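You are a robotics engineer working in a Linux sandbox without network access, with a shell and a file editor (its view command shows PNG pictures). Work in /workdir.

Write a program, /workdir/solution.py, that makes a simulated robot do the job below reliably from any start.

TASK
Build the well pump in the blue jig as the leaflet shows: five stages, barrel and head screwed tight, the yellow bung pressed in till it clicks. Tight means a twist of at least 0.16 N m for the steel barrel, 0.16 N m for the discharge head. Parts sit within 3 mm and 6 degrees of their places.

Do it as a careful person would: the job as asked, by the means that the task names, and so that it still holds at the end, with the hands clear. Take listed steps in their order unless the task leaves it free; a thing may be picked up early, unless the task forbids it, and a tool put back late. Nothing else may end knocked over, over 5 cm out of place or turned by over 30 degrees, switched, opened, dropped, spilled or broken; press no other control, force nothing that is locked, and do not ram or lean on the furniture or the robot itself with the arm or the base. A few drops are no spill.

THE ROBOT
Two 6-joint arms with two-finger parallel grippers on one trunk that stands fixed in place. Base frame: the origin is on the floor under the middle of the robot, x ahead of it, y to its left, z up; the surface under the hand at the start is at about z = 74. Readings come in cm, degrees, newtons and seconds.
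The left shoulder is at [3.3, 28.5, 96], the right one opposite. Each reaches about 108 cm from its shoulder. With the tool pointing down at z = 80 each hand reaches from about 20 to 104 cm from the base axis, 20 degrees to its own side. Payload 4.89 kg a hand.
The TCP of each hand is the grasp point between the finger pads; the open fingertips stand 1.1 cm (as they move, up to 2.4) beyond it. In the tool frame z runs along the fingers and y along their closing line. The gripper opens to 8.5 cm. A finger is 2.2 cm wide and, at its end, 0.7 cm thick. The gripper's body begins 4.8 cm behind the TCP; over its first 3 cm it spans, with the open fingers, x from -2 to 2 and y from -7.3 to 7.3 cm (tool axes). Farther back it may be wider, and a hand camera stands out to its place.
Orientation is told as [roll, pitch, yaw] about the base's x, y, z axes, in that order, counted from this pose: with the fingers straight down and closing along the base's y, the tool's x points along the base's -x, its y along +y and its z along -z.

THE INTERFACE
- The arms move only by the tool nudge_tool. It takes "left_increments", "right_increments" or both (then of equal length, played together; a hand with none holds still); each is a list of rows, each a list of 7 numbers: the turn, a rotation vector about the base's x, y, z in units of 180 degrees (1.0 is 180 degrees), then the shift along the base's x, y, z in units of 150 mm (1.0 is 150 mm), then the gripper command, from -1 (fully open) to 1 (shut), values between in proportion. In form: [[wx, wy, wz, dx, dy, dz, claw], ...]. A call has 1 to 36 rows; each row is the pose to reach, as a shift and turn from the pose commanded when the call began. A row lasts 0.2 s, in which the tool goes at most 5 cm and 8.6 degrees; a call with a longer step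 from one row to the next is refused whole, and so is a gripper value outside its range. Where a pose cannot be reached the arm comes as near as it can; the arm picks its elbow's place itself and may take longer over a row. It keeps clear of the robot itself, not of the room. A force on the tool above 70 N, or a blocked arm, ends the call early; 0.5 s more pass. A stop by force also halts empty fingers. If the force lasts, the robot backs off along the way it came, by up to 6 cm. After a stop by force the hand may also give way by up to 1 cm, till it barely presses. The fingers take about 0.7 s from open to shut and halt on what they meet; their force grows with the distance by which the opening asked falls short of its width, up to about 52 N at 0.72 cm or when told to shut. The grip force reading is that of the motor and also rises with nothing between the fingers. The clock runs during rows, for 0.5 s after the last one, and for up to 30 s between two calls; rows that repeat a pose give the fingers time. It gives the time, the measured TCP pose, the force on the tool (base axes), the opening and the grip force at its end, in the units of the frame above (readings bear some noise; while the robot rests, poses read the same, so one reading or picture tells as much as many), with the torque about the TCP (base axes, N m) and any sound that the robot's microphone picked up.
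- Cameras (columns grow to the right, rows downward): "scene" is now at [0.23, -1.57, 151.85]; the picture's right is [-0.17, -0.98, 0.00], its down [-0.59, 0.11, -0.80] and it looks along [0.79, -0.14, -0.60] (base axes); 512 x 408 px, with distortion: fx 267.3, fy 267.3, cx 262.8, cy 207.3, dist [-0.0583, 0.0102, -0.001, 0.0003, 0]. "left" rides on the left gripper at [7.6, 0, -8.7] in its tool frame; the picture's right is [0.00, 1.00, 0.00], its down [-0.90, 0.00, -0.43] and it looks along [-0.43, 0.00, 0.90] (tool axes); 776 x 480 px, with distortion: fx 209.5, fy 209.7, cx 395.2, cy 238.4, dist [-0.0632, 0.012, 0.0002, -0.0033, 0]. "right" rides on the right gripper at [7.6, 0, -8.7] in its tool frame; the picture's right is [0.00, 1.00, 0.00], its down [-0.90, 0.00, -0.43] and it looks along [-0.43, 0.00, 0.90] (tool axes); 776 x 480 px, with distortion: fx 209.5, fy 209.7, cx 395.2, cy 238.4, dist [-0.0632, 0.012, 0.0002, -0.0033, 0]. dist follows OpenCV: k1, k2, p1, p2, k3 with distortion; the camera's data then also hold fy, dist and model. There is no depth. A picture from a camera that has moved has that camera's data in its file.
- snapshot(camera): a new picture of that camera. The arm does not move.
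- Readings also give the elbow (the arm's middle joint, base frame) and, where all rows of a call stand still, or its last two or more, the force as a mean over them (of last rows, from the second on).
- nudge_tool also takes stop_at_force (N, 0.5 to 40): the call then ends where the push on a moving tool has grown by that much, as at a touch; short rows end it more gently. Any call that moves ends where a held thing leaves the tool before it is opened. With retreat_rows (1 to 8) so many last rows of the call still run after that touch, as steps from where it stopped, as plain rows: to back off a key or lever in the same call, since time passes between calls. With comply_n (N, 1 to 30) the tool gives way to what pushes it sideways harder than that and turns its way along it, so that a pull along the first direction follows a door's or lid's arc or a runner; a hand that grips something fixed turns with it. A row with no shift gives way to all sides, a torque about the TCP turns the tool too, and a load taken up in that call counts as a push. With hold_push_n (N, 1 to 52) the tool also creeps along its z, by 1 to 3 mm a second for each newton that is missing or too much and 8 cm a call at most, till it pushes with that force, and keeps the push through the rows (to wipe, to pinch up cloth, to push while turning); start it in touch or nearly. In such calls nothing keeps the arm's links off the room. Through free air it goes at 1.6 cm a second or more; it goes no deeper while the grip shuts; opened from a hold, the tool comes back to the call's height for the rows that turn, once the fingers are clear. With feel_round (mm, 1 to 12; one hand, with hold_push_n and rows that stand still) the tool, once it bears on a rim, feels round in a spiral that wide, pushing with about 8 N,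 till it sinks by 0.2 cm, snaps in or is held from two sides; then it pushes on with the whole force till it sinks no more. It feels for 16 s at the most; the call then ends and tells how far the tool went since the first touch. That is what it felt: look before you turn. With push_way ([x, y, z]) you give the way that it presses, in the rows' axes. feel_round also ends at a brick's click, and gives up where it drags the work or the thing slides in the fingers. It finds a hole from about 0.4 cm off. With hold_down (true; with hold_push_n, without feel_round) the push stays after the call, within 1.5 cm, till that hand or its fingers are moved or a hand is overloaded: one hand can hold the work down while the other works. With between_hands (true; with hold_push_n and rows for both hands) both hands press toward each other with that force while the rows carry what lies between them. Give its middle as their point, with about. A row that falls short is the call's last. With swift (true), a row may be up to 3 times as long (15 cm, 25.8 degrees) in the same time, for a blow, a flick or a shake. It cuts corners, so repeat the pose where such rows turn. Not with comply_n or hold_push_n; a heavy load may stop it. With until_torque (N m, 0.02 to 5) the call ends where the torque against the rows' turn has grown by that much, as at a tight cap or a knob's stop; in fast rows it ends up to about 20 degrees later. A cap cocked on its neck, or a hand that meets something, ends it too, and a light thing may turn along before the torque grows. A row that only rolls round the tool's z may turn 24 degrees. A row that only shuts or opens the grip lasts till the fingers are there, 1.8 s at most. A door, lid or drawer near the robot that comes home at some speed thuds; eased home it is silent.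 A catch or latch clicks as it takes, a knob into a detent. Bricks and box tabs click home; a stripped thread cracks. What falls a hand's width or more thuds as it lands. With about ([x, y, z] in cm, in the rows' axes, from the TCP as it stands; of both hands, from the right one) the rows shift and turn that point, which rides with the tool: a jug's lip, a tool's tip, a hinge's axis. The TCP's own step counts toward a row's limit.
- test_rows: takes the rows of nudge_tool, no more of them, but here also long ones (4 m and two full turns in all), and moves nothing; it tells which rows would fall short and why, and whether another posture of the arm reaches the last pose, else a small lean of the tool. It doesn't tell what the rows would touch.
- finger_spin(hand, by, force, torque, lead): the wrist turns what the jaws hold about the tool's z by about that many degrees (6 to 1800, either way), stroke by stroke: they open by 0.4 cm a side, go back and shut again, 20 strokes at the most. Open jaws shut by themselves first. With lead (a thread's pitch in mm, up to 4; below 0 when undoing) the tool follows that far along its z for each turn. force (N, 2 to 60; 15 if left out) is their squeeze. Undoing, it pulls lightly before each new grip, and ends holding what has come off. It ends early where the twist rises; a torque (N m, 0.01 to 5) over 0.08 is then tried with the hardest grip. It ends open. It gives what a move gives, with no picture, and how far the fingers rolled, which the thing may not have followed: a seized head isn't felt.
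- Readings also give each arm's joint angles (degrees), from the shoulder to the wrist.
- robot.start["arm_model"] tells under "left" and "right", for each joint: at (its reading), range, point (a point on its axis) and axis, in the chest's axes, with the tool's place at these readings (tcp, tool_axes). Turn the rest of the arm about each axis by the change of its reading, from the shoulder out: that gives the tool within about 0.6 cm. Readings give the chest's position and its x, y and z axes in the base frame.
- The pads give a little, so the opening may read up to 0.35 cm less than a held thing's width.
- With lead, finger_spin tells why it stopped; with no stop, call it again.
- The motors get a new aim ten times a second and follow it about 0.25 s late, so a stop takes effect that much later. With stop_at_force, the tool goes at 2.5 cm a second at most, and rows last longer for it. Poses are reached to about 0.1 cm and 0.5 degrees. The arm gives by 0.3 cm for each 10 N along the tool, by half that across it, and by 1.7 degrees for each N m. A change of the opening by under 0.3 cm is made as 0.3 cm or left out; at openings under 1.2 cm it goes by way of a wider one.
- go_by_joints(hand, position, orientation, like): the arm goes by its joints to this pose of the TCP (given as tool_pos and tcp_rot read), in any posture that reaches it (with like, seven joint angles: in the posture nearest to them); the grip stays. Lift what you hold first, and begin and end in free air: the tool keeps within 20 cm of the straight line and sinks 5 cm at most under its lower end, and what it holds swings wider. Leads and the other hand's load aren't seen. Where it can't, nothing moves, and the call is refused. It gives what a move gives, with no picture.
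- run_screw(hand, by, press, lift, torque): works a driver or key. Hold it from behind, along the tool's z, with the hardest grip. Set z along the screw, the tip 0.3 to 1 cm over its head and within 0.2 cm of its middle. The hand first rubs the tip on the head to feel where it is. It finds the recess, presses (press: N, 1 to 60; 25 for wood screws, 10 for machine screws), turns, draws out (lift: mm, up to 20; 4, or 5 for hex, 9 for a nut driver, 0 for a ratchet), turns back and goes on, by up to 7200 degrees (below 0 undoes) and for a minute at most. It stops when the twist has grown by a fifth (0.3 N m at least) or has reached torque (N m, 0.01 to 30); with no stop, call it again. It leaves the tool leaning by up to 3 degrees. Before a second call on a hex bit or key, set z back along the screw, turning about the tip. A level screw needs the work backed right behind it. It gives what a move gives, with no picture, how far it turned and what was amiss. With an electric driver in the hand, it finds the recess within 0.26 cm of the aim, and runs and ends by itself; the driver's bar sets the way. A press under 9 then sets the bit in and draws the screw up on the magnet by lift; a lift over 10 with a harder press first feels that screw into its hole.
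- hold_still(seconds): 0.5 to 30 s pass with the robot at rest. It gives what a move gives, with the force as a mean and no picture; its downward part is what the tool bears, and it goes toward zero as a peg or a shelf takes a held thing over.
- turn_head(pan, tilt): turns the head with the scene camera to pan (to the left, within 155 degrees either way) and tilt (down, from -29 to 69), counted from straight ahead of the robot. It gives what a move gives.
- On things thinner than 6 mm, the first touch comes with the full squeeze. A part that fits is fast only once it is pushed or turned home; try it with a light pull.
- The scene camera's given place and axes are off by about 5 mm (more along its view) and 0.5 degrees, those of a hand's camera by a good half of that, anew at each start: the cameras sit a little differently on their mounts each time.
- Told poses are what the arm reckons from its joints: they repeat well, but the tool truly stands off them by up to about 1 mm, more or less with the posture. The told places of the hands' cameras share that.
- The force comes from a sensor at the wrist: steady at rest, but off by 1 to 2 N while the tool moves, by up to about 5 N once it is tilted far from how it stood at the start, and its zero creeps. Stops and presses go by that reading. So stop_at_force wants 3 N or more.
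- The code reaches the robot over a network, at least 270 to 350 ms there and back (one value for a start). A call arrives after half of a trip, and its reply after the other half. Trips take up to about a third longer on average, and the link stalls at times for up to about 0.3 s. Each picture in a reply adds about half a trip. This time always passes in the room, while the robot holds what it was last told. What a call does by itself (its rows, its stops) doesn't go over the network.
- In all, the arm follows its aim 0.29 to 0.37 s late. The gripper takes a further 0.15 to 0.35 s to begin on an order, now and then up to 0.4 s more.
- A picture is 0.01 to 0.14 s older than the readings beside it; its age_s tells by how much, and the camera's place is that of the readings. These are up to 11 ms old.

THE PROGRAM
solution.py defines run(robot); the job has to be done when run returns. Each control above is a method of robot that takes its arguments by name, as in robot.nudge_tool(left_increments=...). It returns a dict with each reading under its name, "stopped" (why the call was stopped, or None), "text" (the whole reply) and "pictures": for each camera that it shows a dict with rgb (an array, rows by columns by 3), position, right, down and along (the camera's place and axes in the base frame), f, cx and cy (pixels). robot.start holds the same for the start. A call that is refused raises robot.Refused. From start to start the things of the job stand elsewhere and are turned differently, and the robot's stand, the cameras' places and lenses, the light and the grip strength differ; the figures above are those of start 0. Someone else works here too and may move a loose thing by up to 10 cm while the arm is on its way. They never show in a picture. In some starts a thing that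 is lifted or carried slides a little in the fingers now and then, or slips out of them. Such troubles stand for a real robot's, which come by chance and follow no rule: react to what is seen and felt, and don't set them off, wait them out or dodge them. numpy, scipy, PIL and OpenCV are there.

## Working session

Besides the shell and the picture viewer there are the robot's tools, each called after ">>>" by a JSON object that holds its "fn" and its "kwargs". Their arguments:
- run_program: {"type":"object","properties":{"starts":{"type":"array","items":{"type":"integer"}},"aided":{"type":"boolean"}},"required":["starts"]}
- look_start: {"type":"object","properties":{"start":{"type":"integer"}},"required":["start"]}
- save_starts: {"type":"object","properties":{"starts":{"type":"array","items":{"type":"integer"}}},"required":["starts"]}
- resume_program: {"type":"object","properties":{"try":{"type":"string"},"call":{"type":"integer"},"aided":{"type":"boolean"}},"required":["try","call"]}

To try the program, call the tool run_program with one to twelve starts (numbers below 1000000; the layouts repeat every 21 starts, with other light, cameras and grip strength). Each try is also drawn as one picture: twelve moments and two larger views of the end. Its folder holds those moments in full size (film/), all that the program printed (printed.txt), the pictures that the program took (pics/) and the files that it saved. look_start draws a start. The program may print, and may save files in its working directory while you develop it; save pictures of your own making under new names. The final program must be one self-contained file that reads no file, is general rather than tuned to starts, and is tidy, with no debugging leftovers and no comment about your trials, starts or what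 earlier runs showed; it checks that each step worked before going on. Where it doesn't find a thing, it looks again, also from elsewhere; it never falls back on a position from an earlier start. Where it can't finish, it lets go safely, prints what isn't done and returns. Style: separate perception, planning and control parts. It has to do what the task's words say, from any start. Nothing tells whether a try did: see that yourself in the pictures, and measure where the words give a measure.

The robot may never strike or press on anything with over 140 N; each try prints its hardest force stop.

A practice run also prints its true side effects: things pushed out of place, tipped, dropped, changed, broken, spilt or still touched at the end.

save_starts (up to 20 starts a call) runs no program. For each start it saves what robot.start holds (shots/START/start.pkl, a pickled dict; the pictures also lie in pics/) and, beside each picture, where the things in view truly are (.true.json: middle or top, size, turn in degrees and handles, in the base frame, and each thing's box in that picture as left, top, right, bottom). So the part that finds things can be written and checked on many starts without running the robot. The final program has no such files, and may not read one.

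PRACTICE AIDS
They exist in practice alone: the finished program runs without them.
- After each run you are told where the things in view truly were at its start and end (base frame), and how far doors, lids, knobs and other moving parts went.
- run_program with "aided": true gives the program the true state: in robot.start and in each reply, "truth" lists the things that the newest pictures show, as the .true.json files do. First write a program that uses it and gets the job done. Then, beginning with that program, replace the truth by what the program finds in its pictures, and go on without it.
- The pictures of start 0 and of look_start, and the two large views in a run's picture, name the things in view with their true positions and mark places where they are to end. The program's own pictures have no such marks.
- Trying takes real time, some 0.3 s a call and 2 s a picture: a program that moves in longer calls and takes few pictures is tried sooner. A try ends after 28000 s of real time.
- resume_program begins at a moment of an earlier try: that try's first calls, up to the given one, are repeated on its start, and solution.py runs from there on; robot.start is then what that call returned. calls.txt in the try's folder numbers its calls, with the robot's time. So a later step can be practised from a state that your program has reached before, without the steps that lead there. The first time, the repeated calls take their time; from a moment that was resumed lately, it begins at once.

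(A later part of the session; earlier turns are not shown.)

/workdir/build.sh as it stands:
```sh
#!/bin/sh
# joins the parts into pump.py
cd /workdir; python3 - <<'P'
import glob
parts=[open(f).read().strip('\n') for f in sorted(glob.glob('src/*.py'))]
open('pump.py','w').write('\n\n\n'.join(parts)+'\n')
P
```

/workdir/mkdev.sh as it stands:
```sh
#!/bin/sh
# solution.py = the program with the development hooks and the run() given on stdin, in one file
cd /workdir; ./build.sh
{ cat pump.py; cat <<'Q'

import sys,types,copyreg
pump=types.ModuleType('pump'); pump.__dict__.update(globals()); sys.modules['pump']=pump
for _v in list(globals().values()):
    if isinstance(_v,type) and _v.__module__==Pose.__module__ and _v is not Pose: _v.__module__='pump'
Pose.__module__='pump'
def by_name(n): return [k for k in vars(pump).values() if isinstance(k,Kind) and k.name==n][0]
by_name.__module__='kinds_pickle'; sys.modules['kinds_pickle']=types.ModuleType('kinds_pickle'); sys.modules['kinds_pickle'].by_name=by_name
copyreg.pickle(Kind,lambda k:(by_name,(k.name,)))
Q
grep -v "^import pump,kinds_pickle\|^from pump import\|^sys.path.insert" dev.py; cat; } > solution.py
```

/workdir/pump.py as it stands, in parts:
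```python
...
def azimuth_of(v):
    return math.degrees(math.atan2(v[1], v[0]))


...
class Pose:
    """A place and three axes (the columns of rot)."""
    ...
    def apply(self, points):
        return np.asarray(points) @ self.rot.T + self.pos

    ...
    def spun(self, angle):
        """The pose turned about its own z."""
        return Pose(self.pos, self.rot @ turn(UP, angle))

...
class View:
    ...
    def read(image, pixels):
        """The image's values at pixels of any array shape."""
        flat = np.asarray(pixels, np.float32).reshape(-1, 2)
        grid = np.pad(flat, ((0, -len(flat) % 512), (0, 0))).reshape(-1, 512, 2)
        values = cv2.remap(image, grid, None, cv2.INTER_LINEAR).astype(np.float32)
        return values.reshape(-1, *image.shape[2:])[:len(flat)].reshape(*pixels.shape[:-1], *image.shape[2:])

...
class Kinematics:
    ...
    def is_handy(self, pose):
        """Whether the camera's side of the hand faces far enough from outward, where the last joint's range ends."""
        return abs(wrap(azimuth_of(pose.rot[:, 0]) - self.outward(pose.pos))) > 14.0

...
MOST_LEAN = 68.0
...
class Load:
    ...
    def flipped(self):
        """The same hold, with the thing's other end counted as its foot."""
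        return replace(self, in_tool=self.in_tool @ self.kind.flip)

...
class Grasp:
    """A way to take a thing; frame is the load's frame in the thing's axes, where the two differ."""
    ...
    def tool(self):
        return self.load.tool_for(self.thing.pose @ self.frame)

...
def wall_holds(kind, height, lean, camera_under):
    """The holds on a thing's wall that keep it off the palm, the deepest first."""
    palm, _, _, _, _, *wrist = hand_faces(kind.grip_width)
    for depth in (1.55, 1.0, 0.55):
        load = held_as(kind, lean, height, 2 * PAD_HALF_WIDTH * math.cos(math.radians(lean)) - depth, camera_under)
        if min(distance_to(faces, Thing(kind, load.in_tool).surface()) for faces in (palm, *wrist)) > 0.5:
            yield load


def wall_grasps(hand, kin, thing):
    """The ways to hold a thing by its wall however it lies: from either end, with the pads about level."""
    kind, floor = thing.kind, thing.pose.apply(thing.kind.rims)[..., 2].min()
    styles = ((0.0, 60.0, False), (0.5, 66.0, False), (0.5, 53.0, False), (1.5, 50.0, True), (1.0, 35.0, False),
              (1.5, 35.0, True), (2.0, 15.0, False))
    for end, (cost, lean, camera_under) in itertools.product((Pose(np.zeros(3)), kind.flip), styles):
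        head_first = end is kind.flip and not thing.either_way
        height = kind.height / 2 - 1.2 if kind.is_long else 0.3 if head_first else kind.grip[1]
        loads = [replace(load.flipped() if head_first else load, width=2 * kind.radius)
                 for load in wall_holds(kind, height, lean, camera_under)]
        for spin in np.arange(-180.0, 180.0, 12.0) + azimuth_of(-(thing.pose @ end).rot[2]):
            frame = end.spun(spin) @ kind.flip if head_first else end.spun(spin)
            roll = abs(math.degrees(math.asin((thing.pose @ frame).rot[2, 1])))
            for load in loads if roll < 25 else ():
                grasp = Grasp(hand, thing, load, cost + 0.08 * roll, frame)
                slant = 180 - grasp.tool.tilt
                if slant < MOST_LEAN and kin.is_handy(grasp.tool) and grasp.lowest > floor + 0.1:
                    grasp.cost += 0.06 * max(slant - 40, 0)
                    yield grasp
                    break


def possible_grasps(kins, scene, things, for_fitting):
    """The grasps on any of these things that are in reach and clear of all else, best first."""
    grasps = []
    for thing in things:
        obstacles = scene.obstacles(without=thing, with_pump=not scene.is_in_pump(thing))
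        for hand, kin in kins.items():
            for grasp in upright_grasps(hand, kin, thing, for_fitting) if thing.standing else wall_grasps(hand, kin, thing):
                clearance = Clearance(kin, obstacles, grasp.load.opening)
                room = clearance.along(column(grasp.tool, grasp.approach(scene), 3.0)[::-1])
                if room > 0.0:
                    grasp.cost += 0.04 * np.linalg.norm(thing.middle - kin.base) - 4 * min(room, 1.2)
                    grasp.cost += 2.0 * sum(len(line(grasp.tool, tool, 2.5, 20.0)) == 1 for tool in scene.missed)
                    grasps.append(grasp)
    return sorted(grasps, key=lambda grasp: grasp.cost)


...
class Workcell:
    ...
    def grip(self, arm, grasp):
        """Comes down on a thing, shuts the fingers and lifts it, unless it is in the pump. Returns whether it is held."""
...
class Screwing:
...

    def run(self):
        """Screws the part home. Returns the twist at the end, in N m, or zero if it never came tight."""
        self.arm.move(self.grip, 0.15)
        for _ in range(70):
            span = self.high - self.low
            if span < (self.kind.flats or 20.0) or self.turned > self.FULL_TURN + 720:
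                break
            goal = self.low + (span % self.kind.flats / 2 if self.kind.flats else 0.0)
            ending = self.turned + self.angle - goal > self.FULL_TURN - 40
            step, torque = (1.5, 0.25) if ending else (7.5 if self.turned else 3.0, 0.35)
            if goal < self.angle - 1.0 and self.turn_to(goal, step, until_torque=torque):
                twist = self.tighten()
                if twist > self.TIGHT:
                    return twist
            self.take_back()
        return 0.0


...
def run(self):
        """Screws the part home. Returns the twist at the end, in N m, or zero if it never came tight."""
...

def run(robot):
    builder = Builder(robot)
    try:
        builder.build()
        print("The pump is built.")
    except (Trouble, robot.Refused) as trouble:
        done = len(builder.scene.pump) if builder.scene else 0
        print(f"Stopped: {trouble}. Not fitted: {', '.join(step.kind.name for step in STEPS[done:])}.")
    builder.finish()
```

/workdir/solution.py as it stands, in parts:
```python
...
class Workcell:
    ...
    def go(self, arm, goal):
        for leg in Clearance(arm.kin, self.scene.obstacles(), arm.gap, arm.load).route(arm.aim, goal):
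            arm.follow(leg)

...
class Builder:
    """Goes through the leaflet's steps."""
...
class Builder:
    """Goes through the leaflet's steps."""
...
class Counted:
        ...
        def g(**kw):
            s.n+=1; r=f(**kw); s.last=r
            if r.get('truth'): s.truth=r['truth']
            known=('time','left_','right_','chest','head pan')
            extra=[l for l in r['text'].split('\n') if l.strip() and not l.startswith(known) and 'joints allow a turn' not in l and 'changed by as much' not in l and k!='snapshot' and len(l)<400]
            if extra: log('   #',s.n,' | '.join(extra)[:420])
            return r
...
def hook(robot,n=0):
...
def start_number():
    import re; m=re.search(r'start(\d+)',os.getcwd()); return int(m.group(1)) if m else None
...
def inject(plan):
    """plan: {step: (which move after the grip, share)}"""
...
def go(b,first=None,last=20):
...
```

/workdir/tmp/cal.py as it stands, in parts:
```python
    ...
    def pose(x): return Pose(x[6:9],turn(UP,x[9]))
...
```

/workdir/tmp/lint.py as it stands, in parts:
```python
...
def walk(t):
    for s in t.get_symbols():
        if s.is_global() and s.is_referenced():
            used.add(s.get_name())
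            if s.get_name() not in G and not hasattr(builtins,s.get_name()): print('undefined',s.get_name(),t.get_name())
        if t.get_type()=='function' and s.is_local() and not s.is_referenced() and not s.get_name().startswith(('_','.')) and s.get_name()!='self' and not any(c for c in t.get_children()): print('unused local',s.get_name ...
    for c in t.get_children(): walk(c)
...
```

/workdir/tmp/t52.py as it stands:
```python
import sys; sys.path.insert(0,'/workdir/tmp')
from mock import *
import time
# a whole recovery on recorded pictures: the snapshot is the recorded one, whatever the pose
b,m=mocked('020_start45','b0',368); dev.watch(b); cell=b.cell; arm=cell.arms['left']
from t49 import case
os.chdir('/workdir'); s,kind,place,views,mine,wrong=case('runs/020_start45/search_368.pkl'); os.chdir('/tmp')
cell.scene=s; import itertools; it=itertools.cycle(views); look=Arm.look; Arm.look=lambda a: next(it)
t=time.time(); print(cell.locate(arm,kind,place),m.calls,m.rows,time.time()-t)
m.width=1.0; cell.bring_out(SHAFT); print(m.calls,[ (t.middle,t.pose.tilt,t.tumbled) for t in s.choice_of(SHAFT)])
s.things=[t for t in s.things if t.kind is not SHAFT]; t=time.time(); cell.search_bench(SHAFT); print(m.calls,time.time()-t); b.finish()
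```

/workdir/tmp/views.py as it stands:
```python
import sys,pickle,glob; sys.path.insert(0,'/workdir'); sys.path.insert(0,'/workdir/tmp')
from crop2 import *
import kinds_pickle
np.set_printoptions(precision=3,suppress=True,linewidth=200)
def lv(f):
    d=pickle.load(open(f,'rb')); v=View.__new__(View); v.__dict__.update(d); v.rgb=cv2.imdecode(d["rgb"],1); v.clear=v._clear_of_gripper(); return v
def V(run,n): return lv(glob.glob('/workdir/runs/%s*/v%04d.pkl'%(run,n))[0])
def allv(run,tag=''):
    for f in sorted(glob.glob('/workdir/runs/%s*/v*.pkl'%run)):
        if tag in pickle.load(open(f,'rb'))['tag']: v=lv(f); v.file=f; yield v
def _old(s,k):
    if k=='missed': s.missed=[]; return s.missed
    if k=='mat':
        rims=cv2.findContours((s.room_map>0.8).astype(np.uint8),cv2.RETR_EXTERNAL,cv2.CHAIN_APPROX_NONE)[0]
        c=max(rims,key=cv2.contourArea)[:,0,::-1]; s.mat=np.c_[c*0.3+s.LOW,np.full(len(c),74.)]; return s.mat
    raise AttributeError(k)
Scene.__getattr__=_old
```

```bash
cd /workdir; python3 - <<'P'
s=open('src/h_build.py').read()
a=s.index('\ndef run(self):'); b=s.index('\ndef run(robot):')
s=s[:a]+s[b:]
open('src/h_build.py','w').write(s)
P
./build.sh; wc -l pump.py src/*; tail -40 src/h_build.py; grep -n "^class \|^def " pump.py | awk -F'[ (:]' '{print $3}' | sort | uniq -d; cat tmp/lint.py; python3 tmp/lint.py
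```

```text
  2214 pump.py
   135 src/a_base.py
   251 src/b_shapes.py
   156 src/c1_view.py
   100 src/c2_detect.py
   164 src/c3_fit.py
   133 src/c3b_shadow.py
   187 src/c4_scene.py
    92 src/d_kin.py
   333 src/e_plan.py
   101 src/f_arm.py
   257 src/g_cell.py
   283 src/h_build.py
  4406 total
                print(f"Looking for a part: {drop}.")
                top = drop.arm.part.apply(UP * step.kind.height)
                self.cell.let_go(drop.arm)
                self.trace(drop.arm, step, top, False)
        raise Trouble(f"the {step.kind.name} did not go into the pump")

    def build(self):
        self.cell.look_round()
        for step in STEPS:
            self.do(step)

    def empty_hand(self, arm):
        """Puts down what the hand holds, or leaves it where it is if it is in the pump."""
        if arm.load and (self.scene.off_axis(arm.part.pos) > 1.2 or arm.part.pos[2] > self.scene.pump_top()):
            self.cell.put_down(arm)
        elif arm.claw > 0.99:
            arm.load = None
            arm.set_gap(arm.gap + 1.5)
            arm.move(arm.aim.shifted(-arm.aim.axis * 7.0), 1.0)

    def finish(self):
        """Takes both hands, empty, away from the work."""
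        for action, arm in itertools.product((self.empty_hand, self.cell.park), self.cell.arms.values()):
            try:
                if self.scene:
                    action(arm)
            except (Trouble, arm.robot.Refused) as trouble:
                arm.load = None
                print(f"While clearing the {arm.hand} hand: {trouble}.")


def run(robot):
    builder = Builder(robot)
    try:
        builder.build()
        print("The pump is built.")
    except (Trouble, robot.Refused) as trouble:
        done = len(builder.scene.pump) if builder.scene else 0
        print(f"Stopped: {trouble}. Not fitted: {', '.join(step.kind.name for step in STEPS[done:])}.")
    builder.finish()
import sys,symtable,builtins,ast,re
f=sys.argv[1]; src=open(f).read(); top=symtable.symtable(src,f,'exec'); G={s.get_name() for s in top.get_symbols() if s.is_assigned() or s.is_imported() or s.is_namespace()}
used=set()
def walk(t):
    for s in t.get_symbols():
        if s.is_global() and s.is_referenced():
            used.add(s.get_name())
            if s.get_name() not in G and not hasattr(builtins,s.get_name()): print('undefined',s.get_name(),t.get_name())
        if t.get_type()=='function' and s.is_local() and not s.is_referenced() and not s.get_name().startswith(('_','.')) and s.get_name()!='self' and not any(c for c in t.get_children()): print('unused local',s.get_name(),t.get_name())
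    for c in t.get_children(): walk(c)
walk(top); print('unused',[g for g in G-used if len(re.findall(r'\b%s\b'%g,src))<2])
tree=ast.parse(src); attrs={n.attr for n in ast.walk(tree) if isinstance(n,ast.Attribute)}
for c in tree.body:
    if isinstance(c,ast.ClassDef): 
        for m in c.body:
            if isinstance(m,ast.FunctionDef) and m.name not in attrs and not m.name.startswith('__'): print('unused method',c.name,m.name)
print('long lines',sum(len(l)>130 for l in src.split('\n')),'lines',src.count('\n'))Traceback (most recent call last):
  File "/workdir/tmp/lint.py", line 2, in <module>
    f=sys.argv[1]; src=open(f).read(); top=symtable.symtable(src,f,'exec'); G={s.get_name() for s in top.get_symbols() if s.is_assigned() or s.is_imported() or s.is_namespace()}
      ~~~~~~~~^^^
IndexError: list index out of range
```

```bash
cd /workdir; cat src/c1_view* src/c2_detect*
```

```text
# ======================================================================================
# Perception
# ======================================================================================

EDGE_BLOOM = 0.4  # pixels by which bright faces seem to grow


class View:
    """A picture of a hand camera, with the pose of the tool that it was taken from."""
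    MOUNT = Pose(np.array([7.6, 0.0, -8.7]), turn([0, 1, 0], -25.46) @ turn(UP, 90))

    def __init__(self, picture, tool, gap, mount=np.zeros(6)):
        self.rgb = np.ascontiguousarray(picture["rgb"], np.uint8)
        self.focal = np.array([picture["f"], picture.get("fy", picture["f"])])
        self.centre = np.array([picture["cx"], picture["cy"]])
        self.dist = np.array(picture.get("dist", np.zeros(5)), float)
        self.tool, self.gap = tool, gap
        self.set_mount(mount)
        self.clear = self._clear_of_gripper()

    def set_mount(self, correction):
        self.camera = self.tool @ Pose(correction[:3], from_turn_vector(correction[3:])) @ self.MOUNT

    def project(self, points):
        local = (points - self.camera.pos) @ self.camera.rot
        depth = np.maximum(local[..., 2], 0.3 * np.linalg.norm(local, axis=-1))
        x, y = local[..., 0] / depth, local[..., 1] / depth
        k1, k2, p1, p2, k3 = self.dist
        r2 = x * x + y * y
        radial = 1 + r2 * (k1 + r2 * (k2 + r2 * k3))
        bent = np.stack([x * radial + 2 * p1 * x * y + p2 * (r2 + 2 * x * x),
                         y * radial + p1 * (r2 + 2 * y * y) + 2 * p2 * x * y], -1)
        return bent * self.focal + self.centre

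    @staticmethod
    def read(image, pixels):
        """The image's values at pixels of any array shape."""
        flat = np.asarray(pixels, np.float32).reshape(-1, 2)
        grid = np.pad(flat, ((0, -len(flat) % 512), (0, 0))).reshape(-1, 512, 2)
        values = cv2.remap(image, grid, None, cv2.INTER_LINEAR).astype(np.float32)
        return values.reshape(-1, *image.shape[2:])[:len(flat)].reshape(*pixels.shape[:-1], *image.shape[2:])

    def sees(self, pixels):
        return self.read(self.clear, pixels) > 0.99

    def _clear_of_gripper(self):
        return self._clear_of([self.tool.apply(solid) for solid in gripper_solids(self.gap)])

    def _clear_of(self, solids):
        mask = np.ones(self.rgb.shape[:2], np.float32)
        for solid in solids:
            pixels = self.project(solid).astype(np.float32)
            cv2.fillConvexPoly(mask, cv2.convexHull(pixels).round().astype(np.int32), 0.0)
        return cv2.erode(mask, np.ones((5, 5)), borderValue=0)

    def past(self, solids):
        """The view with these convex solids, too, counted as hiding what is behind them."""
        view = copy.copy(self)
        view.clear = self.clear * self._clear_of(solids)
        return view

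    def whole(self):
        """The view with nothing counted as hidden, for things that are nearer than the fingers."""
        view = copy.copy(self)
        view.clear = self._clear_of([])
        return view


@dataclass
class Outline:
    """Edge points of a thing. Going `out` across an edge, the mix `colour` of red, green and blue falls."""
    points: np.ndarray
    along: np.ndarray
    out: np.ndarray
    colour: np.ndarray

    @staticmethod
    def join(outlines):
        return Outline(*(np.concatenate([getattr(o, name) for o in outlines])
                         for name in ("points", "along", "out", "colour")))

    @staticmethod
    def circle(radius, height, colour, count=48):
        out = heading(np.arange(count) * 360.0 / count)
        return Outline(out * radius + UP * height, np.cross(UP, out), out, np.tile(colour, (count, 1)))

    @staticmethod
    def polygon(corners, colour, count=12, trim=0.08):
        """Corners run anticlockwise, seen from above."""
        share = np.linspace(trim, 1 - trim, count)[:, None]
        sides = []
        for a, b in zip(corners, np.roll(corners, -1, 0)):
            along = np.tile(unit(b - a), (count, 1))
            sides.append(Outline(a + share * (b - a), along, np.cross(along, UP), np.tile(colour, (count, 1))))
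        return Outline.join(sides)

    def only(self, keep):
        return Outline(self.points[keep], self.along[keep], self.out[keep], self.colour[keep])

    def facing(self, eye):
        """The sine of the angle under which the wall below each edge point is seen from the eye."""
        return np.sum(unit(eye - self.points) * self.out, 1)

    def drawn(self, view, pose):
        """Pixels of the points and the outward normals in the picture."""
        pixels = view.project(pose.apply(self.points))
        along = unit(view.project(pose.apply(self.points + 0.01 * self.along)) - pixels)
        out = view.project(pose.apply(self.points + 0.01 * self.out)) - pixels
        normals = along[:, ::-1] * [1, -1]
        return pixels, normals * np.sign(np.sum(normals * out, 1))[:, None]


def edge_strength(view, outline, pixels, normals):
    """The relative fall of each point's colour mix across the edge; pixels may have leading axes."""
    inner, outer = view.read(view.rgb, pixels - 0.9 * normals), view.read(view.rgb, pixels + 0.9 * normals)
    return np.sum((inner - outer) * outline.colour, -1)


def best_shift(view, outline, pose, reach):
    """The shift in the picture, up to reach pixels, that lays the outline best on edges."""
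    pixels, normals = outline.drawn(view, pose)
    steps = np.arange(-math.ceil(reach), math.ceil(reach) + 1.0)
    shifts = np.stack(np.meshgrid(steps, steps), -1).reshape(-1, 2)
    shifts = shifts[np.linalg.norm(shifts, axis=1) <= reach + 0.5]
    spots = pixels + shifts[:, None]
    score = np.sum(np.tanh(edge_strength(view, outline, spots, normals) / 40) * view.sees(spots), 1)
    return shifts[np.argmax(score)]


def find_edges(view, outline, pose, reach, shift=0.0):
    """Where the edges lie, within reach pixels of the outline: which points, their pixels and normals."""
    pixels, normals = outline.drawn(view, pose)
    offsets = np.arange(-reach - 0.5, reach + 0.51, 0.5)
    along = normals[:, ::-1] * [1, -1]
    spots = pixels + shift + offsets[:, None, None] * normals
    strength = sum(edge_strength(view, outline, spots + side * along, normals) for side in (-1, 0, 1)) / 3
    peak = np.argmax(strength * (1 - 0.3 * (offsets / offsets[-1]) ** 2)[:, None], 0)
    index, inner = np.arange(len(peak)), np.clip(peak, 1, len(offsets) - 2)
    before, top, after = (strength[inner + k, index] for k in (-1, 0, 1))
    fine = np.clip(0.5 * (before - after) / np.minimum(before - 2 * top + after, -1e-3), -1, 1)
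    found = pixels + shift + (offsets[inner] + 0.5 * fine)[:, None] * normals
    good = (peak == inner) & (top > 7) & view.sees(found)
    return good, found[good], normals[good]


def robust_solve(residuals, start, sigma, middle=None):
    """Least squares on pixel residuals, with outliers faded out and a normal prior on each parameter."""
    x, middle = np.array(start, float), np.zeros(len(start)) if middle is None else middle
    for _ in range(4):
        r = residuals(x)
        jacobian = np.stack([(residuals(x + 1e-3 * e) - r) / 1e-3 for e in np.eye(len(x))], 1)
        scale = max(0.45, 1.5 * np.median(np.abs(r))) if len(r) else 1.0
        weight = 1 / (1 + (r / scale) ** 2) ** 1.5
        normal = jacobian.T @ (jacobian * weight[:, None]) + np.diag(1 / np.square(sigma))
        x -= np.linalg.solve(normal, jacobian.T @ (weight * r) + (x - middle) / np.square(sigma))
    return x
def ramp(value, low, high):
    return np.clip((value - low) / (high - low), 0, 1)


def colour_classes(view):
    """Maps, from 0 to 1, of how each pixel's colour compares with that of the bench's green mat."""
    logs = np.log(cv2.GaussianBlur(view.rgb.astype(np.float32), (0, 0), 0.6) + 8)
    tone = np.stack([logs[..., 0] - logs[..., 1], logs[..., 2] - logs[..., 1], logs[..., 1]], -1)
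    greenish = (tone[..., 0] < -0.2) & (tone[..., 1] < -0.04) & (tone[..., 2] > 4.0) & (view.clear > 0)
    if greenish.sum() > 500:
        tone -= np.median(tone[greenish], 0)
    red, blue, light = tone[..., 0], tone[..., 1], tone[..., 2]
    thing = ramp(np.hypot(red - 0.03, blue), 0.11, 0.25)
    warm = ramp(red, 0.15, 0.28) * ramp(red, 0.9, 0.75)
    neutral = warm * ramp(red - blue, 0.55, 0.4)
    return {"thing": thing, "bench": 1 - thing, "warm": warm * ramp(light, -0.75, -0.5),
            "grey": neutral * ramp(light, -0.6, -0.4), "pale": neutral * ramp(light, -0.15, 0.1),
            "black": warm * ramp(light, -0.35, -0.55), "shade": ramp(light, 0.1, -0.3),
            "blue": ramp(blue - red, 0.2, 0.45), "red": ramp(red, 0.65, 0.85),
            "brass": warm * ramp(red - blue, 0.35, 0.6)}


class BenchMap:
    """A grid over part of the bench on which things are looked for, in one or more views."""
    CELL = 0.3

    def __init__(self, views, low, high):
        xs, ys = (np.arange(a, b, self.CELL, dtype=np.float32) for a, b in zip(low, high))
        x, y = np.meshgrid(xs, ys, indexing="ij")
        self.cells = np.stack([x, y, np.full_like(x, BENCH)], -1)
        self.views = views
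        self.classes = [{name: (255 * level).astype(np.uint8) for name, level in colour_classes(view).items()}
                        for view in views]
        self.pixels = {}

    def layer(self, index, name, height):
        """A colour class, as it looks on the level plane at that height; zero where it is hidden."""
        view = self.views[index]
        if (index, height) not in self.pixels:
            self.pixels[index, height] = view.project(self.cells + UP * height).astype(np.float32)
        shown, clear = (cv2.remap(image, self.pixels[index, height], None, cv2.INTER_LINEAR)
                        for image in (self.classes[index][name], view.clear))
        return shown * clear / 255, clear

    def kernel(self, points):
        half = math.ceil(np.abs(points).max() / self.CELL) + 1
        spots = points / self.CELL + half
        kernel = np.histogram2d(*spots.T, bins=2 * half + 1, range=[[-0.5, 2 * half + 0.5]] * 2)[0]
        return (kernel / kernel.sum()).astype(np.float32)

    def score(self, cues):
        """How well each cell fits cues (colour class, points round it, height, least share), over all views."""
        total, weights = 0.0, 1e-3
        kernels = [self.kernel(points) for _, points, _, _ in cues]
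        for index, view in enumerate(self.views):
            fit, weight = 1.0, unit(view.camera.pos - self.cells)[..., 2] ** 6
            for (name, _, height, least), kernel in zip(cues, kernels):
                shown, clear = (cv2.filter2D(m, -1, kernel) for m in self.layer(index, name, height))
                share = shown / np.maximum(clear, 1e-3)
                fit = fit * ramp(share, 0.4 * least, least) * (0.85 + 0.15 * share)
                weight = weight * ramp(clear, 0.5, 0.9)
            total, weights = total + fit * weight, weights + weight
        return total / np.maximum(weights, 0.05)

    def candidates(self, kind, floor=0.3):
        """Places where a thing of this kind may be, best first."""
        self.pixels = {}
        if kind is BARREL:
            return self._lying_barrels(floor)
        ring = heading(np.arange(0, 360, 3.0))[:, :2]
        score = self.score([(name, ring * radius, height, least) for name, radius, height, least in kind.cues])
        return [Thing(kind, upright(self.cells[cell]), value) for cell, value in self.peaks(score, kind.radius, floor)]

    def peaks(self, score, radius, floor):
        """(cell, score) of the cells that are the best within the radius, best first."""
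        score = cv2.GaussianBlur(score, (0, 0), 0.7)
        cells = np.argwhere((score > floor) & (score == ndimage.maximum_filter(score, int(2 * radius / self.CELL))))
        return sorted(((tuple(cell), float(score[tuple(cell)])) for cell in cells), key=lambda peak: -peak[1])

    def furniture(self):
        """Cells where no view shows the mat, and that join up with the map's border."""
        mat = np.max([self.layer(index, "bench", 0.0)[0] for index in range(len(self.views))], 0)
        covered = ndimage.grey_closing((mat < 0.5).astype(np.uint8), (7, 7), mode="nearest")
        labels = ndimage.label(ndimage.grey_opening(covered, (7, 12), mode="nearest"))[0]
        return np.isin(labels, np.r_[labels[0], labels[-1], labels[:, 0], labels[:, -1]]) & (labels > 0)

    def _lying_barrels(self, floor):
        def patch(lengths, widths, angle):
            u, v = np.meshgrid(lengths, widths)
            return (u.reshape(-1, 1) * heading(angle) + v.reshape(-1, 1) * heading(angle + 90))[:, :2]

        half, radius, angles = BARREL.height / 2, BARREL.radius, np.arange(0, 180, 10.0)
        length, width = np.arange(-half + 0.3, half, 0.2), np.arange(-1.2, 1.3, 0.2)
        scores = np.array([self.score([("warm", patch(length, width, angle), 2 * radius - 0.2, 0.95),
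                                       ("bench", patch(length, [-radius - 1.0, radius + 1.0], angle), radius, 0.85),
                                       ("bench", patch([-half - 2.0, half + 2.0], width, angle), radius, 0.3)])
                           for angle in angles])
        best = angles[np.argmax(scores, 0)]
        return [Thing(BARREL, on_side(self.cells[cell] + UP * radius, best[cell], BARREL.height), score, either_way=True)
                for cell, score in self.peaks(scores.max(0), radius, floor)]
```

```bash
cd /workdir; cat src/c3_fit* src/c3b*; cat tmp/mock.py
```

```text
def outline_of(edges, eye):
    """The circles of a part that can be seen from the eye, which is given in the part's axes."""
    circles = []
    for radius, height, colour, side in edges:
        circle = Outline.circle(radius, height, colour, int(24 + 12 * radius))
        facing = circle.facing(eye)
        shown = {"": np.isfinite(facing), "far": facing < -0.03, "near": facing > 0.03, "end": facing > 0.55 * facing.max()}
        if side == "end":
            circle.out = np.tile(UP if height else -UP, (len(facing), 1))
        circles.append(circle.only(shown[side]))
    return Outline.join(circles)


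def fit_circles(edges, views, pose, freedom, reach=0.0):
    """Lays a part's circles on the edges in the views.

    freedom: how far the pose may be off, along and about its own x, y and z; reach: how far to search first.
    Returns the pose and the share of the outline that lies on edges.
    """
    def moved(x):
        return pose @ Pose(x[:3], from_turn_vector(x[3:6]))

    def residuals(x):
        at = moved(x)
        return np.concatenate([np.sum((view.project(at.apply(outline.points)) - pixels) * normals, 1)
                               + x[6] * np.sign(outline.colour.sum(1)) for view, outline, pixels, normals in seen])

    sigma = np.r_[np.maximum(freedom, 1e-3), 0.3]
    middle = np.r_[np.zeros(6), EDGE_BLOOM]
    x = middle
    for width in (2.0, 1.5, 1.5):
        seen, visible = [], 0
        for view in views:
            at = moved(x)
            outline = outline_of(edges, at.inverse().apply(view.camera.pos))
            pixels_per_cm = view.focal[0] / np.linalg.norm(at.pos - view.camera.pos)
            shift = best_shift(view, outline, at, reach * pixels_per_cm) if reach and width > 1.5 else 0.0
            good, pixels, normals = find_edges(view, outline, at, width, shift)
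            seen.append((view, outline.only(good), pixels, normals))
            visible += view.sees(view.project(at.apply(outline.points))).sum()
        if sum(len(pixels) for _, _, pixels, _ in seen) < 8:
            return pose, 0.0
        x = robust_solve(residuals, x, sigma, middle)
    return moved(x), float(np.sum(np.abs(residuals(x)) < 0.7) / max(visible, 20))


def polygon_yaw(views, pose, corners, radii, height):
    """The turn about the pose's z to a corner of a bright polygon whose corners reach through the radii."""
    angles = np.arange(0, 360, 3.0)
    spots = pose.apply(np.array([heading(angles) * radius + UP * height for radius in radii]))
    level = sum(view.read(view.rgb, view.project(spots))[..., 0].mean(0) for view in views)
    return math.degrees(np.angle(np.mean(level * np.exp(1j * corners * np.radians(angles))))) / corners


def square_foot_yaw(views, pose):
    """The turn about the pose's z to the sides of the housing's square foot."""
    foot = Outline.polygon(rectangle(FOOT_HALF, FOOT_HALF, FOOT_HEIGHT), RED, 24, 0.1)
    foot = foot.only(np.linalg.norm(foot.points[:, :2], axis=1) > 3.05)
    yaws = np.arange(-45, 45, 0.5)
    scores = np.zeros(len(yaws))
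    for view in views:
        for k, yaw in enumerate(yaws):
            at = pose @ Pose(np.zeros(3), turn(UP, yaw))
            eye = at.inverse().apply(view.camera.pos)
            passing = foot.points + (eye - foot.points) * (HOUSING.height - FOOT_HEIGHT) / (eye[2] - FOOT_HEIGHT)
            pixels, normals = foot.drawn(view, at)
            shown = (np.linalg.norm(passing[:, :2], axis=1) > 2.9) & view.sees(pixels)
            scores[k] += np.sum(np.tanh(edge_strength(view, foot, pixels, normals) / 80) * shown)
    return float(yaws[np.argmax(ndimage.gaussian_filter1d(scores, 2, mode="wrap"))])


def calibrate(views, jig):
    """How a camera sits on its mount and where the jig is, from views of the jig from several sides."""
    plate = Outline.polygon(rectangle(*JIG_PLATE, 0.0), BLUE, 16)
    pocket = Outline.polygon(rectangle(JIG_POCKET, JIG_POCKET, JIG_WALL), -BLUE, 10)
    middle = np.r_[np.zeros(6), jig.pos[:2], BENCH + JIG_FLOOR, 0.0, EDGE_BLOOM]
    sigma = np.r_[[0.3] * 6, 3.0, 3.0, 0.1, 5.0, 0.5]

    def placed(x):
        for view in views:
            view.set_mount(x[:6])
        return Pose(x[6:9], turn(UP, x[9]))

    def residuals(x):
        at = placed(x)
        return np.concatenate([np.sum((view.project(at.apply(outline.points)) - pixels) * normals, 1)
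                               + x[10] * outline.colour[:, 2] for view, outline, pixels, normals in seen])

    x = middle
    for reach, width in ((18, 2.0), (4, 2.0), (0, 1.5), (0, 1.5)):
        seen, at = [], placed(x)
        for view in views:
            eye = at.inverse().apply(view.camera.pos)
            wall_pixels = -pocket.facing(eye) * JIG_WALL * view.focal[0] / np.linalg.norm(eye)
            outline = Outline.join([plate, pocket.only(wall_pixels > 1.5)])
            good, pixels, normals = find_edges(view, outline, at, width, best_shift(view, outline, at, reach))
            seen.append((view, outline.only(good), pixels, normals))
        x = robust_solve(residuals, robust_solve(residuals, x, sigma, middle), sigma, middle)
    if np.sum(np.abs(residuals(x)) < 0.7) < 30 * len(views):
        raise Trouble("the jig's edges were not found")
    return x[:6], placed(x)


def keyed(kind, views, pose):
    """The pose, turned so that its x meets a side of the part's square or octagon, or a corner of its hexagon."""
    if kind is HOUSING:
        return pose.spun(square_foot_yaw(views, pose))
    if kind is IMPELLER:
        return pose.spun(wrap(polygon_yaw(views, pose, 6, (0.52, 0.56, 0.6), kind.height) + 30, 60))
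    if kind is HEAD:
        radii = HEAD_HALF * np.array([1.01, 1.035, 1.06])
        return pose.spun(wrap(polygon_yaw(views, pose, 8, radii, kind.height) + 22.5, 45))
    return pose


def fit_part(kind, views, pose, freedom, reach):
    return fit_circles(kind.edges, [view.whole() for view in views] if kind is SHAFT else views, pose, freedom, reach)


def measure(kind, views, pose, freedom, reach):
    """The pose of a part that is thought to be at this one, or None if the views do not show it."""
    pose, support = fit_part(kind, views, pose, freedom, reach)
    return pose if support > 0.3 else None


def measure_held(kind, view, pose):
    """The same for a part in the fingers, which counts as sunk or tipped only if that fits clearly better."""
    level, support = fit_part(kind, [view], pose, [0.5, 0.5, 0, 0, 0, 0], 0.4)
    slid, slid_support = fit_part(kind, [view], pose, [0.5, 0.5, 0.5, 8, 8, 0], 0.8)
    if slid_support > max(support + 0.15, 0.5):
        return slid
    return level if support > 0.3 else None


def measure_on_axis(kind, views, seat, top):
    """The pose of a part that is at its seat in the pump or has stuck above it, no higher than top; or None."""
    rises = np.arange(0.0, max(top - seat.pos[2], 0.0) + 0.8, 0.8)
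    fits = [fit_part(kind, views, seat.shifted(UP * rise), [0.3, 0.3, 0.6, 4, 4, 0], 0.5) for rise in rises]
    fits = [(support, pose) for pose, support in fits if support > 0.45 and pose.tilt < 10.0
            and pose.pos[2] > seat.pos[2] - 1.1 and np.linalg.norm((pose.pos - seat.pos)[:2]) < 0.8]
    return max(fits, key=lambda fit: fit[0])[1] if fits else None


def vane_contrast(view, pose):
    """How strongly the brightness ripples round the top of a diffuser; its underside is smooth."""
    rings = np.array([heading(np.arange(0, 360, 3.0)) * radius + UP * 1.75 for radius in np.arange(1.3, 2.15, 0.1)])
    levels = np.log(8 + view.read(view.rgb, view.project(pose.apply(rings)))[..., 0])
    return np.abs(np.fft.rfft(levels))[:, [7, 9, 15, 17]].mean() / levels.shape[1]


def shows_top(kind, views, pose):
    """Whether a part that lies flat, in about this pose, has its top up."""
    pose, support = fit_part(kind, views, pose, [1, 1, 0, 0, 0, 0], 0.7)
    if kind is DIFFUSER:
        return np.median([vane_contrast(view, pose) for view in views]) > 0.012
    return support > 0.6


def sits_at(pose, seat):
    """Whether a measured pose agrees with the seat, as far as the cameras can tell."""
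    if pose is None:
        return False
    off = pose.pos - seat.pos
    return np.linalg.norm(off[:2]) < 0.45 and off[2] < 0.6 and pose.tilt < 6.5
def silhouette(kind, drawn, size):
    """A mask of the part, from 0 to 255; drawn(points) gives the pixels of points in the part's axes."""
    def fill(pixels, value):
        cv2.fillConvexPoly(mask, cv2.convexHull((pixels * 16).astype(np.int32)), value, cv2.LINE_AA, 4)

    mask = np.zeros(size, np.uint8)
    for pixels in drawn(kind.rims):
        fill(pixels, 255)
    if kind.bore:
        ends = drawn(kind.rims[0] * [kind.bore / kind.radius, kind.bore / kind.radius, 1]).astype(np.float32)
        area, hole = cv2.intersectConvexConvex(*map(cv2.convexHull, np.split(ends, 2)))
        if area > 1:
            fill(hole[:, 0], 0)
    return mask


class Silhouettes:
    """Finds a part that lies in any way, by what a map's views show of its colours besides the known things."""

    def __init__(self, kind, bench, scene):
        self.kind, self.bench, self.views = kind, bench, bench.views
        self.evidence = [self._evidence(view, scene) for view in self.views]
        self.supports = scene.obstacles(with_walls=False)

    def _evidence(self, view, scene):
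        """Up to 1 where a pixel may show the part, below 0 where it shows mat or jig, 0 where it cannot tell."""
        def beside(things, solids=()):
            return view.past([t.pose.apply(rims * [1.06, 1.06, 1]) for t in things for rims in t.kind.rims] + [*solids]).clear

        classes, jig, known = colour_classes(view), scene.jig.pose, scene.things + scene.pump
        plate = [jig.apply(np.vstack([rectangle(*np.add(JIG_PLATE, 0.15), z) for z in (0.0, JIG_FLOOR)]))]
        bolts = [jig.apply(corner + block((-0.7, -0.7, 0), (0.7, 0.7, 0.5)))
                 for corner in rectangle(*np.subtract(JIG_PLATE, 1.0), JIG_FLOOR)]
        own = sum(classes[name] * beside([t for t in known if name in t.kind.colours], plate if name == "blue" else bolts)
                  for name in self.kind.colours)
        ground = np.maximum(classes["bench"], classes["blue"] * (1 - beside([], plate)) * ("blue" not in self.kind.colours))
        against = 0.2 if self.kind is BAND else 0.7  # the band's inner wall mirrors the mat
        return (np.minimum(own, 1 - ground) - against * ground * beside(known)) * scene.mat_in(view)

    def layer(self, height):
        """The evidence on the map's grid at that height over the bench, from the views that look down on it."""
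        cells = self.bench.cells + UP * height
        weights = np.array([ramp(unit(view.camera.pos - cells)[..., 2], 0.5, 0.85) * view.sees(view.project(cells))
                            for view in self.views])
        seen = np.array([view.read(evidence, view.project(cells)) for view, evidence in zip(self.views, self.evidence)])
        return (np.sum(seen * weights, 0) / np.maximum(weights.sum(0), 1.0)).astype(np.float32)

    def guesses(self, tilts, rise=0.0):
        """Poses with these tilts, that high over the bench, in which the part's plan covers much evidence, best first."""
        kind, bench, found = self.kind, self.bench, []
        half = math.ceil((math.hypot(kind.radius, kind.height / 2) + 0.8) / bench.CELL)
        for tilt in tilts:
            layer = None
            for azimuth in np.arange(0, 360, 6.0 if kind.is_long else 30.0) if tilt % 180 else [0.0]:
                pose = kind.resting(turn(UP, azimuth) @ turn([0, 1, 0], tilt), np.zeros(3)).shifted(UP * rise)
                if layer is None:
                    layer = self.layer(pose.apply(UP * kind.height / 2)[2] - BENCH + (0.7 if kind is BAND else 0.0))
                plan = silhouette(kind, lambda p: pose.apply(p)[..., 1::-1] / bench.CELL + half, (2 * half + 1,) * 2)
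                around = cv2.dilate(plan, np.ones((5, 5), np.uint8)) - plan
                score = cv2.filter2D(layer, -1, plan / 255) - 0.5 * cv2.filter2D(np.maximum(layer, 0), -1, around / 255)
                found += [(value, pose.shifted(bench.cells[cell] * LEVEL)) for cell, value in bench.peaks(score, 4.0, 0.0)[:3]]
        return [pose for _, pose in sorted(found, key=lambda guess: -guess[0])]

    def places(self, count=4):
        """The likeliest places of the part, well apart."""
        places = []
        for pose in self.guesses(self.kind.rests):
            middle = pose.apply(UP * self.kind.height / 2)
            places += [middle] * all(np.linalg.norm(middle - other) > 10.0 for other in places)
        return places[:count]

    def overlap(self, pose):
        """How much evidence the part covers in this pose, less what sticks out round it, and its area; in cm2."""
        kind, total, area = self.kind, 0.0, 0.0
        for view, evidence in zip(self.views, self.evidence):
            scale = view.focal[0] / np.linalg.norm(pose.apply(UP * kind.height / 2) - view.camera.pos)
            rims = view.project(pose.apply(kind.rims))
            margin = math.ceil(0.35 * scale)
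            low = np.maximum(rims.min((0, 1)).astype(int) - margin - 1, 0)
            high = np.maximum(rims.max((0, 1)).astype(int) + margin + 2, 0)
            window = evidence[low[1]:high[1], low[0]:high[0]]
            if window.size:
                mask = silhouette(kind, lambda p: view.project(pose.apply(p)) - low, window.shape)
                around = cv2.dilate(mask, np.ones((2 * margin + 1,) * 2, np.uint8)) - mask
                total += (np.vdot(mask, window) - np.vdot(around, np.maximum(window, 0))) / (255 * scale ** 2)
                area += np.sum(mask * np.where(window == 0, 0.4, 1.0)) / (255 * scale ** 2)
        return total, area

    def support_near(self, place):
        """How high over the bench the things reach on which a part at that place could rest."""
        near = np.linalg.norm((self.supports - place)[:, :2], axis=1) < max(self.kind.radius, self.kind.height / 2) + 0.3
        return self.supports[near, 2].max(initial=BENCH) - BENCH

    def climb(self, pose, steps, propped):
        """Improves a pose by single moves; only a propped part may tilt and rise. Returns (merit, pose)."""
        def rated(rot, place, rise):
            return self.overlap(kind.resting(rot, place).shifted(UP * rise))[0], rot, place, rise

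        kind, ways = self.kind, np.vstack([np.eye(3), -np.eye(3)])
        best = rated(pose.rot, pose.apply(UP * kind.height / 2), max(pose.apply(kind.rims)[..., 2].min() - BENCH, 0.0))
        for step in steps:
            angle = math.degrees(step / max(kind.radius, kind.height / 2))
            own = ways @ turn(UP, azimuth_of(best[1][:, 2])).T
            moves = [(np.eye(3), way * step) for way in own if propped or abs(way[2]) < 0.5]
            moves += [(turn(way, angle), np.zeros(3)) for way in own if propped or abs(way[2]) > 0.5]
            for _ in range(5):
                before = best
                for spin, shift in moves:
                    _, rot, place, rise = best
                    if -1e-6 < rise + shift[2] < max(self.support_near(place + shift), rise) + 1e-6:
                        best = max(best, rated(spin @ rot, place + shift, rise + shift[2]), key=lambda guess: guess[0])
                if best is before:
                    break
        return best[0], kind.resting(best[1], best[2]).shifted(UP * best[3])

    def best_fit(self, starts, propped):
        guesses = sorted((self.climb(pose, [0.5], propped) for pose in starts), key=lambda guess: -guess[0])
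        return max((self.climb(pose, [0.25, 0.12, 0.06], propped) for _, pose in guesses[:4]), key=lambda guess: guess[0])

    def find(self):
        """The part in the pose that fits best, lying by itself or else propped on something; or None."""
        kind = self.kind
        starts = [pose for tilt in kind.rests for pose in self.guesses([tilt])[:6]]
        if not starts:
            return None
        merit, pose = self.best_fit(starts, False)
        starts = [pose, *self.guesses(kind.rests, 1.8)[:4], *self.guesses([] if kind.is_long else [25, 155])[:8]]
        starts = [start for start in starts if self.support_near(start.apply(UP * kind.height / 2))]
        if starts:
            propped = self.best_fit(starts, True)
            pose = propped[1] if propped[0] > 1.05 * merit else pose
        cover, area = self.overlap(pose)
        return Thing(kind, pose, cover / max(area, 1.0), kind in REVERSIBLE, tumbled=True)
import sys,pickle,os; sys.path.insert(0,'/workdir/tmp'); os.chdir('/tmp')
from views import *
import dev
class Mock:
    class Refused(Exception): pass
    def __init__(s,b,view):
        s.b=b; s.pose={h:a.aim for h,a in b.cell.arms.items()}; s.r=dict(b.cell.arms['right'].reply); s.start=s.r; s.view=view; s.tot=0; s.rows=0; s.calls=0; s.width=4.5; s.limit=1e9
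        s.r.update({k:v for k,v in b.cell.arms['left'].reply.items() if k.startswith('left')})
    def nudge_tool(s,**kw):
        s.calls+=1; s.r=dict(s.r); s.r['stopped']=None; s.r['text']=''
        for h in ('left','right'):
            rows=kw.get(h+'_increments')
            if not rows: continue
            p0=s.pose[h]; prev=np.zeros(7); assert len(rows)<=36
            for r in rows:
                r=np.array(r); s.rows+=1
                assert np.linalg.norm(r[3:6]-prev[3:6])*15<=5 and np.linalg.norm(turn_vector(from_turn_vector(r[:3]*180)@from_turn_vector(prev[:3]*180).T))<=8.6,(r,prev)
                if r[6]>.99: s.tot-=(r[2]-prev[2])*180
                prev=r; s.pose[h]=Pose(p0.pos+r[3:6]*15,from_turn_vector(r[:3]*180)@p0.rot)
                if 'until_torque' in kw and s.tot>s.limit: s.r['stopped']='torque'; s.limit=s.tot; break
            s.r[h+'_finger_gap']=max((1-r[6])*4.25,s.width); s.r[h+'_torque']=[0,0,max(0,s.tot-s.limit)*.1]
            p=s.pose[h]; s.r[h+'_tool_pos']=p.pos; s.r[h+'_tcp_rot']=Rotation.from_matrix(p.rot@TOOL_DOWN.T).as_euler('xyz',degrees=True)
        return s.r
    def hold_still(s,seconds): return s.r
    def snapshot(s,camera):
        v=s.view; return {'text':'','pictures':{camera:dict(rgb=v.rgb,f=v.focal[0],fy=v.focal[1],cx=v.centre[0],cy=v.centre[1],dist=v.dist)}}
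def mocked(run,name,n):
    _,b=pickle.load(open('/workdir/runs/%s/state_%s.pkl'%(run,name),'rb')); m=Mock(b,V(run,n)); R=dev.hook(m); R.step=0
    for a in b.cell.arms.values(): a.robot=R
    return b,m
if __name__=='__main__':
    b,m=mocked('018_start0','head_down',1129); arm=b.cell.arms['right']; dev.watch(b); m.limit=1072
    b.line_up=lambda arm,step: arm.part.shifted(UP*2)
    b.lower=lambda *a: 0.0
    print(b.fit(arm,STEPS[18]),m.calls,m.rows,m.tot)
    b.finish()
    b,m=mocked('018_start0','head_down',1129); arm=b.cell.arms['right']
    print(b.work_in(arm,STEPS[3]))
    try: b.click_in(arm)
    except Trouble as e: print(e)
    print(b.after_drop(STEPS[16])); b.finish()
    b,m=mocked('018_start0','bung_over',1129); m.width=2; b.finish()
```

```bash
cd /workdir; python3 - <<'P'
s=open('src/e_plan.py').read()
old=s[s.index('def wall_grasps'):s.index('def possible_grasps')]
new='''def wall_grasps(hand, kin, thing):
    """The ways to hold a thing by its wall however it lies: from either end, with the pads about level."""
    kind, floor = thing.kind, thing.pose.apply(thing.kind.rims)[..., 2].min()
    styles = ((0.0, 60.0, False), (0.5, 66.0, False), (0.5, 53.0, False), (1.5, 50.0, True), (1.0, 35.0, False),
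              (1.5, 35.0, True), (2.0, 15.0, False))
    ends, offsets = (Pose(np.zeros(3)), kind.flip), (0.0, 3.0, -3.0) if kind.is_long else (0.0,)
    for end, offset, (cost, lean, camera_under) in itertools.product(ends, offsets, styles):
        head_first = end is kind.flip and not thing.either_way
        height = kind.height / 2 - 1.2 + offset if kind.is_long else 0.3 if head_first else kind.grip[1]
        loads = [replace(load.flipped() if head_first else load, width=2 * kind.radius)
                 for load in wall_holds(kind, height, lean, camera_under)]
        for spin in np.arange(-180.0, 180.0, 12.0) + azimuth_of(-(thing.pose @ end).rot[2]):
            frame = end.spun(spin) @ kind.flip if head_first else end.spun(spin)
            roll = abs(math.degrees(math.asin((thing.pose @ frame).rot[2, 1])))
            for load in loads if roll < 25 else ():
                grasp = Grasp(hand, thing, load, cost + 0.08 * roll + abs(offset), frame)
                slant = 180 - grasp.tool.tilt
                if slant < MOST_LEAN and kin.is_handy(grasp.tool) and grasp.lowest > floor + 0.1:
                    grasp.cost += 0.06 * max(slant - 40, 0)
                    yield grasp
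                    break


'''
s=s.replace(old,new).replace("for depth in (1.55, 1.0, 0.55):","for depth in (1.55, 1.0, 0.55, 0.35):")
open('src/e_plan.py','w').write(s)
P
./build.sh; python3 tmp/lint.py pump.py | grep -v "unused local"; time python3 tmp/t52.py; grep -v "^[0-9]* t\|LOOK" /tmp/log.txt | tail
```

```text
undefined self top
unused []
long lines 0 lines 2215
True 11 50 4.4529314041137695
27 []
54 20.794533014297485
SEARCH 4 pump shaft r20 2s [('pump shaft', [76.7, 11.5, 74.7], 92, -166, 0.53, 'T')] gone [] [([94.5, 25.0, 81.4], -90.0, 0, 74.4)]
SEARCH 11 pump shaft r9 2s [('pump shaft', [76.7, 11.5, 74.7], 92, -167, 0.53, 'T')] gone [] [([94.5, 25.0, 81.4], -90.0, 0, 74.4)]
SEARCH 28 pump shaft r20 2s [] gone [] [([94.5, 25.0, 81.4], -90.0, 0, 74.4)]
PUT pump shaft lean 60 [(array([69.79, 35.43, 74.8 ]), 0)]
SEARCH 48 pump shaft r20 2s [('pump shaft', [76.7, 11.4, 74.7], 92, -166, 0.53, 'T')] gone [] [([94.5, 25.0, 81.4], -90.0, 0, 74.4)]
SEARCH 55 pump shaft r9 2s [('pump shaft', [76.7, 11.4, 74.7], 92, -166, 0.53, 'T')] gone [] [([94.5, 25.0, 81.4], -90.0, 0, 74.4)]
real	0m29.393s
user	0m29.455s
sys	0m0.813s
```

```bash
cd /workdir; python3 -V; grep -n "^[^ #].*self" pump.py; python3 - <<'P'
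import ast
t=ast.parse(open('pump.py').read())
for n in t.body:
    if not isinstance(n,ast.ClassDef):
        for m in ast.walk(n):
            if isinstance(m,ast.Name) and m.id=='self': print(m.lineno)
    else:
        for f in n.body:
            if isinstance(f,ast.FunctionDef) and (not f.args.args or f.args.args[0].arg!='self'):
                for m in ast.walk(f):
                    if isinstance(m,ast.Name) and m.id=='self': print(n.name,f.name,m.lineno)
P
grep -n "def top" pump.py; nproc; free -g
```

```text
Python 3.13.15
342:    def top(self):
2
               total        used        free      shared  buff/cache   available
Mem:               3           0           3           0           0           3
Swap:              0           0           0
```

```bash
cd /workdir; ./mkdev.sh <<'P'
def run(robot):
    b=Builder(hook(robot)); n=start_number() or 0; rng=np.random.default_rng(n)
    steps={63:[],64:[],65:[18,19],66:[17,19],67:[0,3,4,13,15,18],68:[1,5,6,14,16,17],69:[2,3,8,14,15,19],70:[0,1,7,10,13,16,18],71:[2,4,9,14,16,17],72:[0,2,6,11,13,15]}.get(n,[])
    inject({k:(int(rng.choice([0,1,1,1,1,1,2])) if k!=17 else 1,rng.uniform(0.2,0.95)) for k in steps}); go(b)
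P
cd /tmp && python3 -c "
import runpy; g=runpy.run_path('/workdir/solution.py'); print(g['run'])"; df -h /workdir | tail -1; du -sh /workdir/runs
```

```text
<function run at 0x7ff805034b80>
/dev/vda        252G  7.1G   75G   9% /
5.3G	/workdir/runs
```

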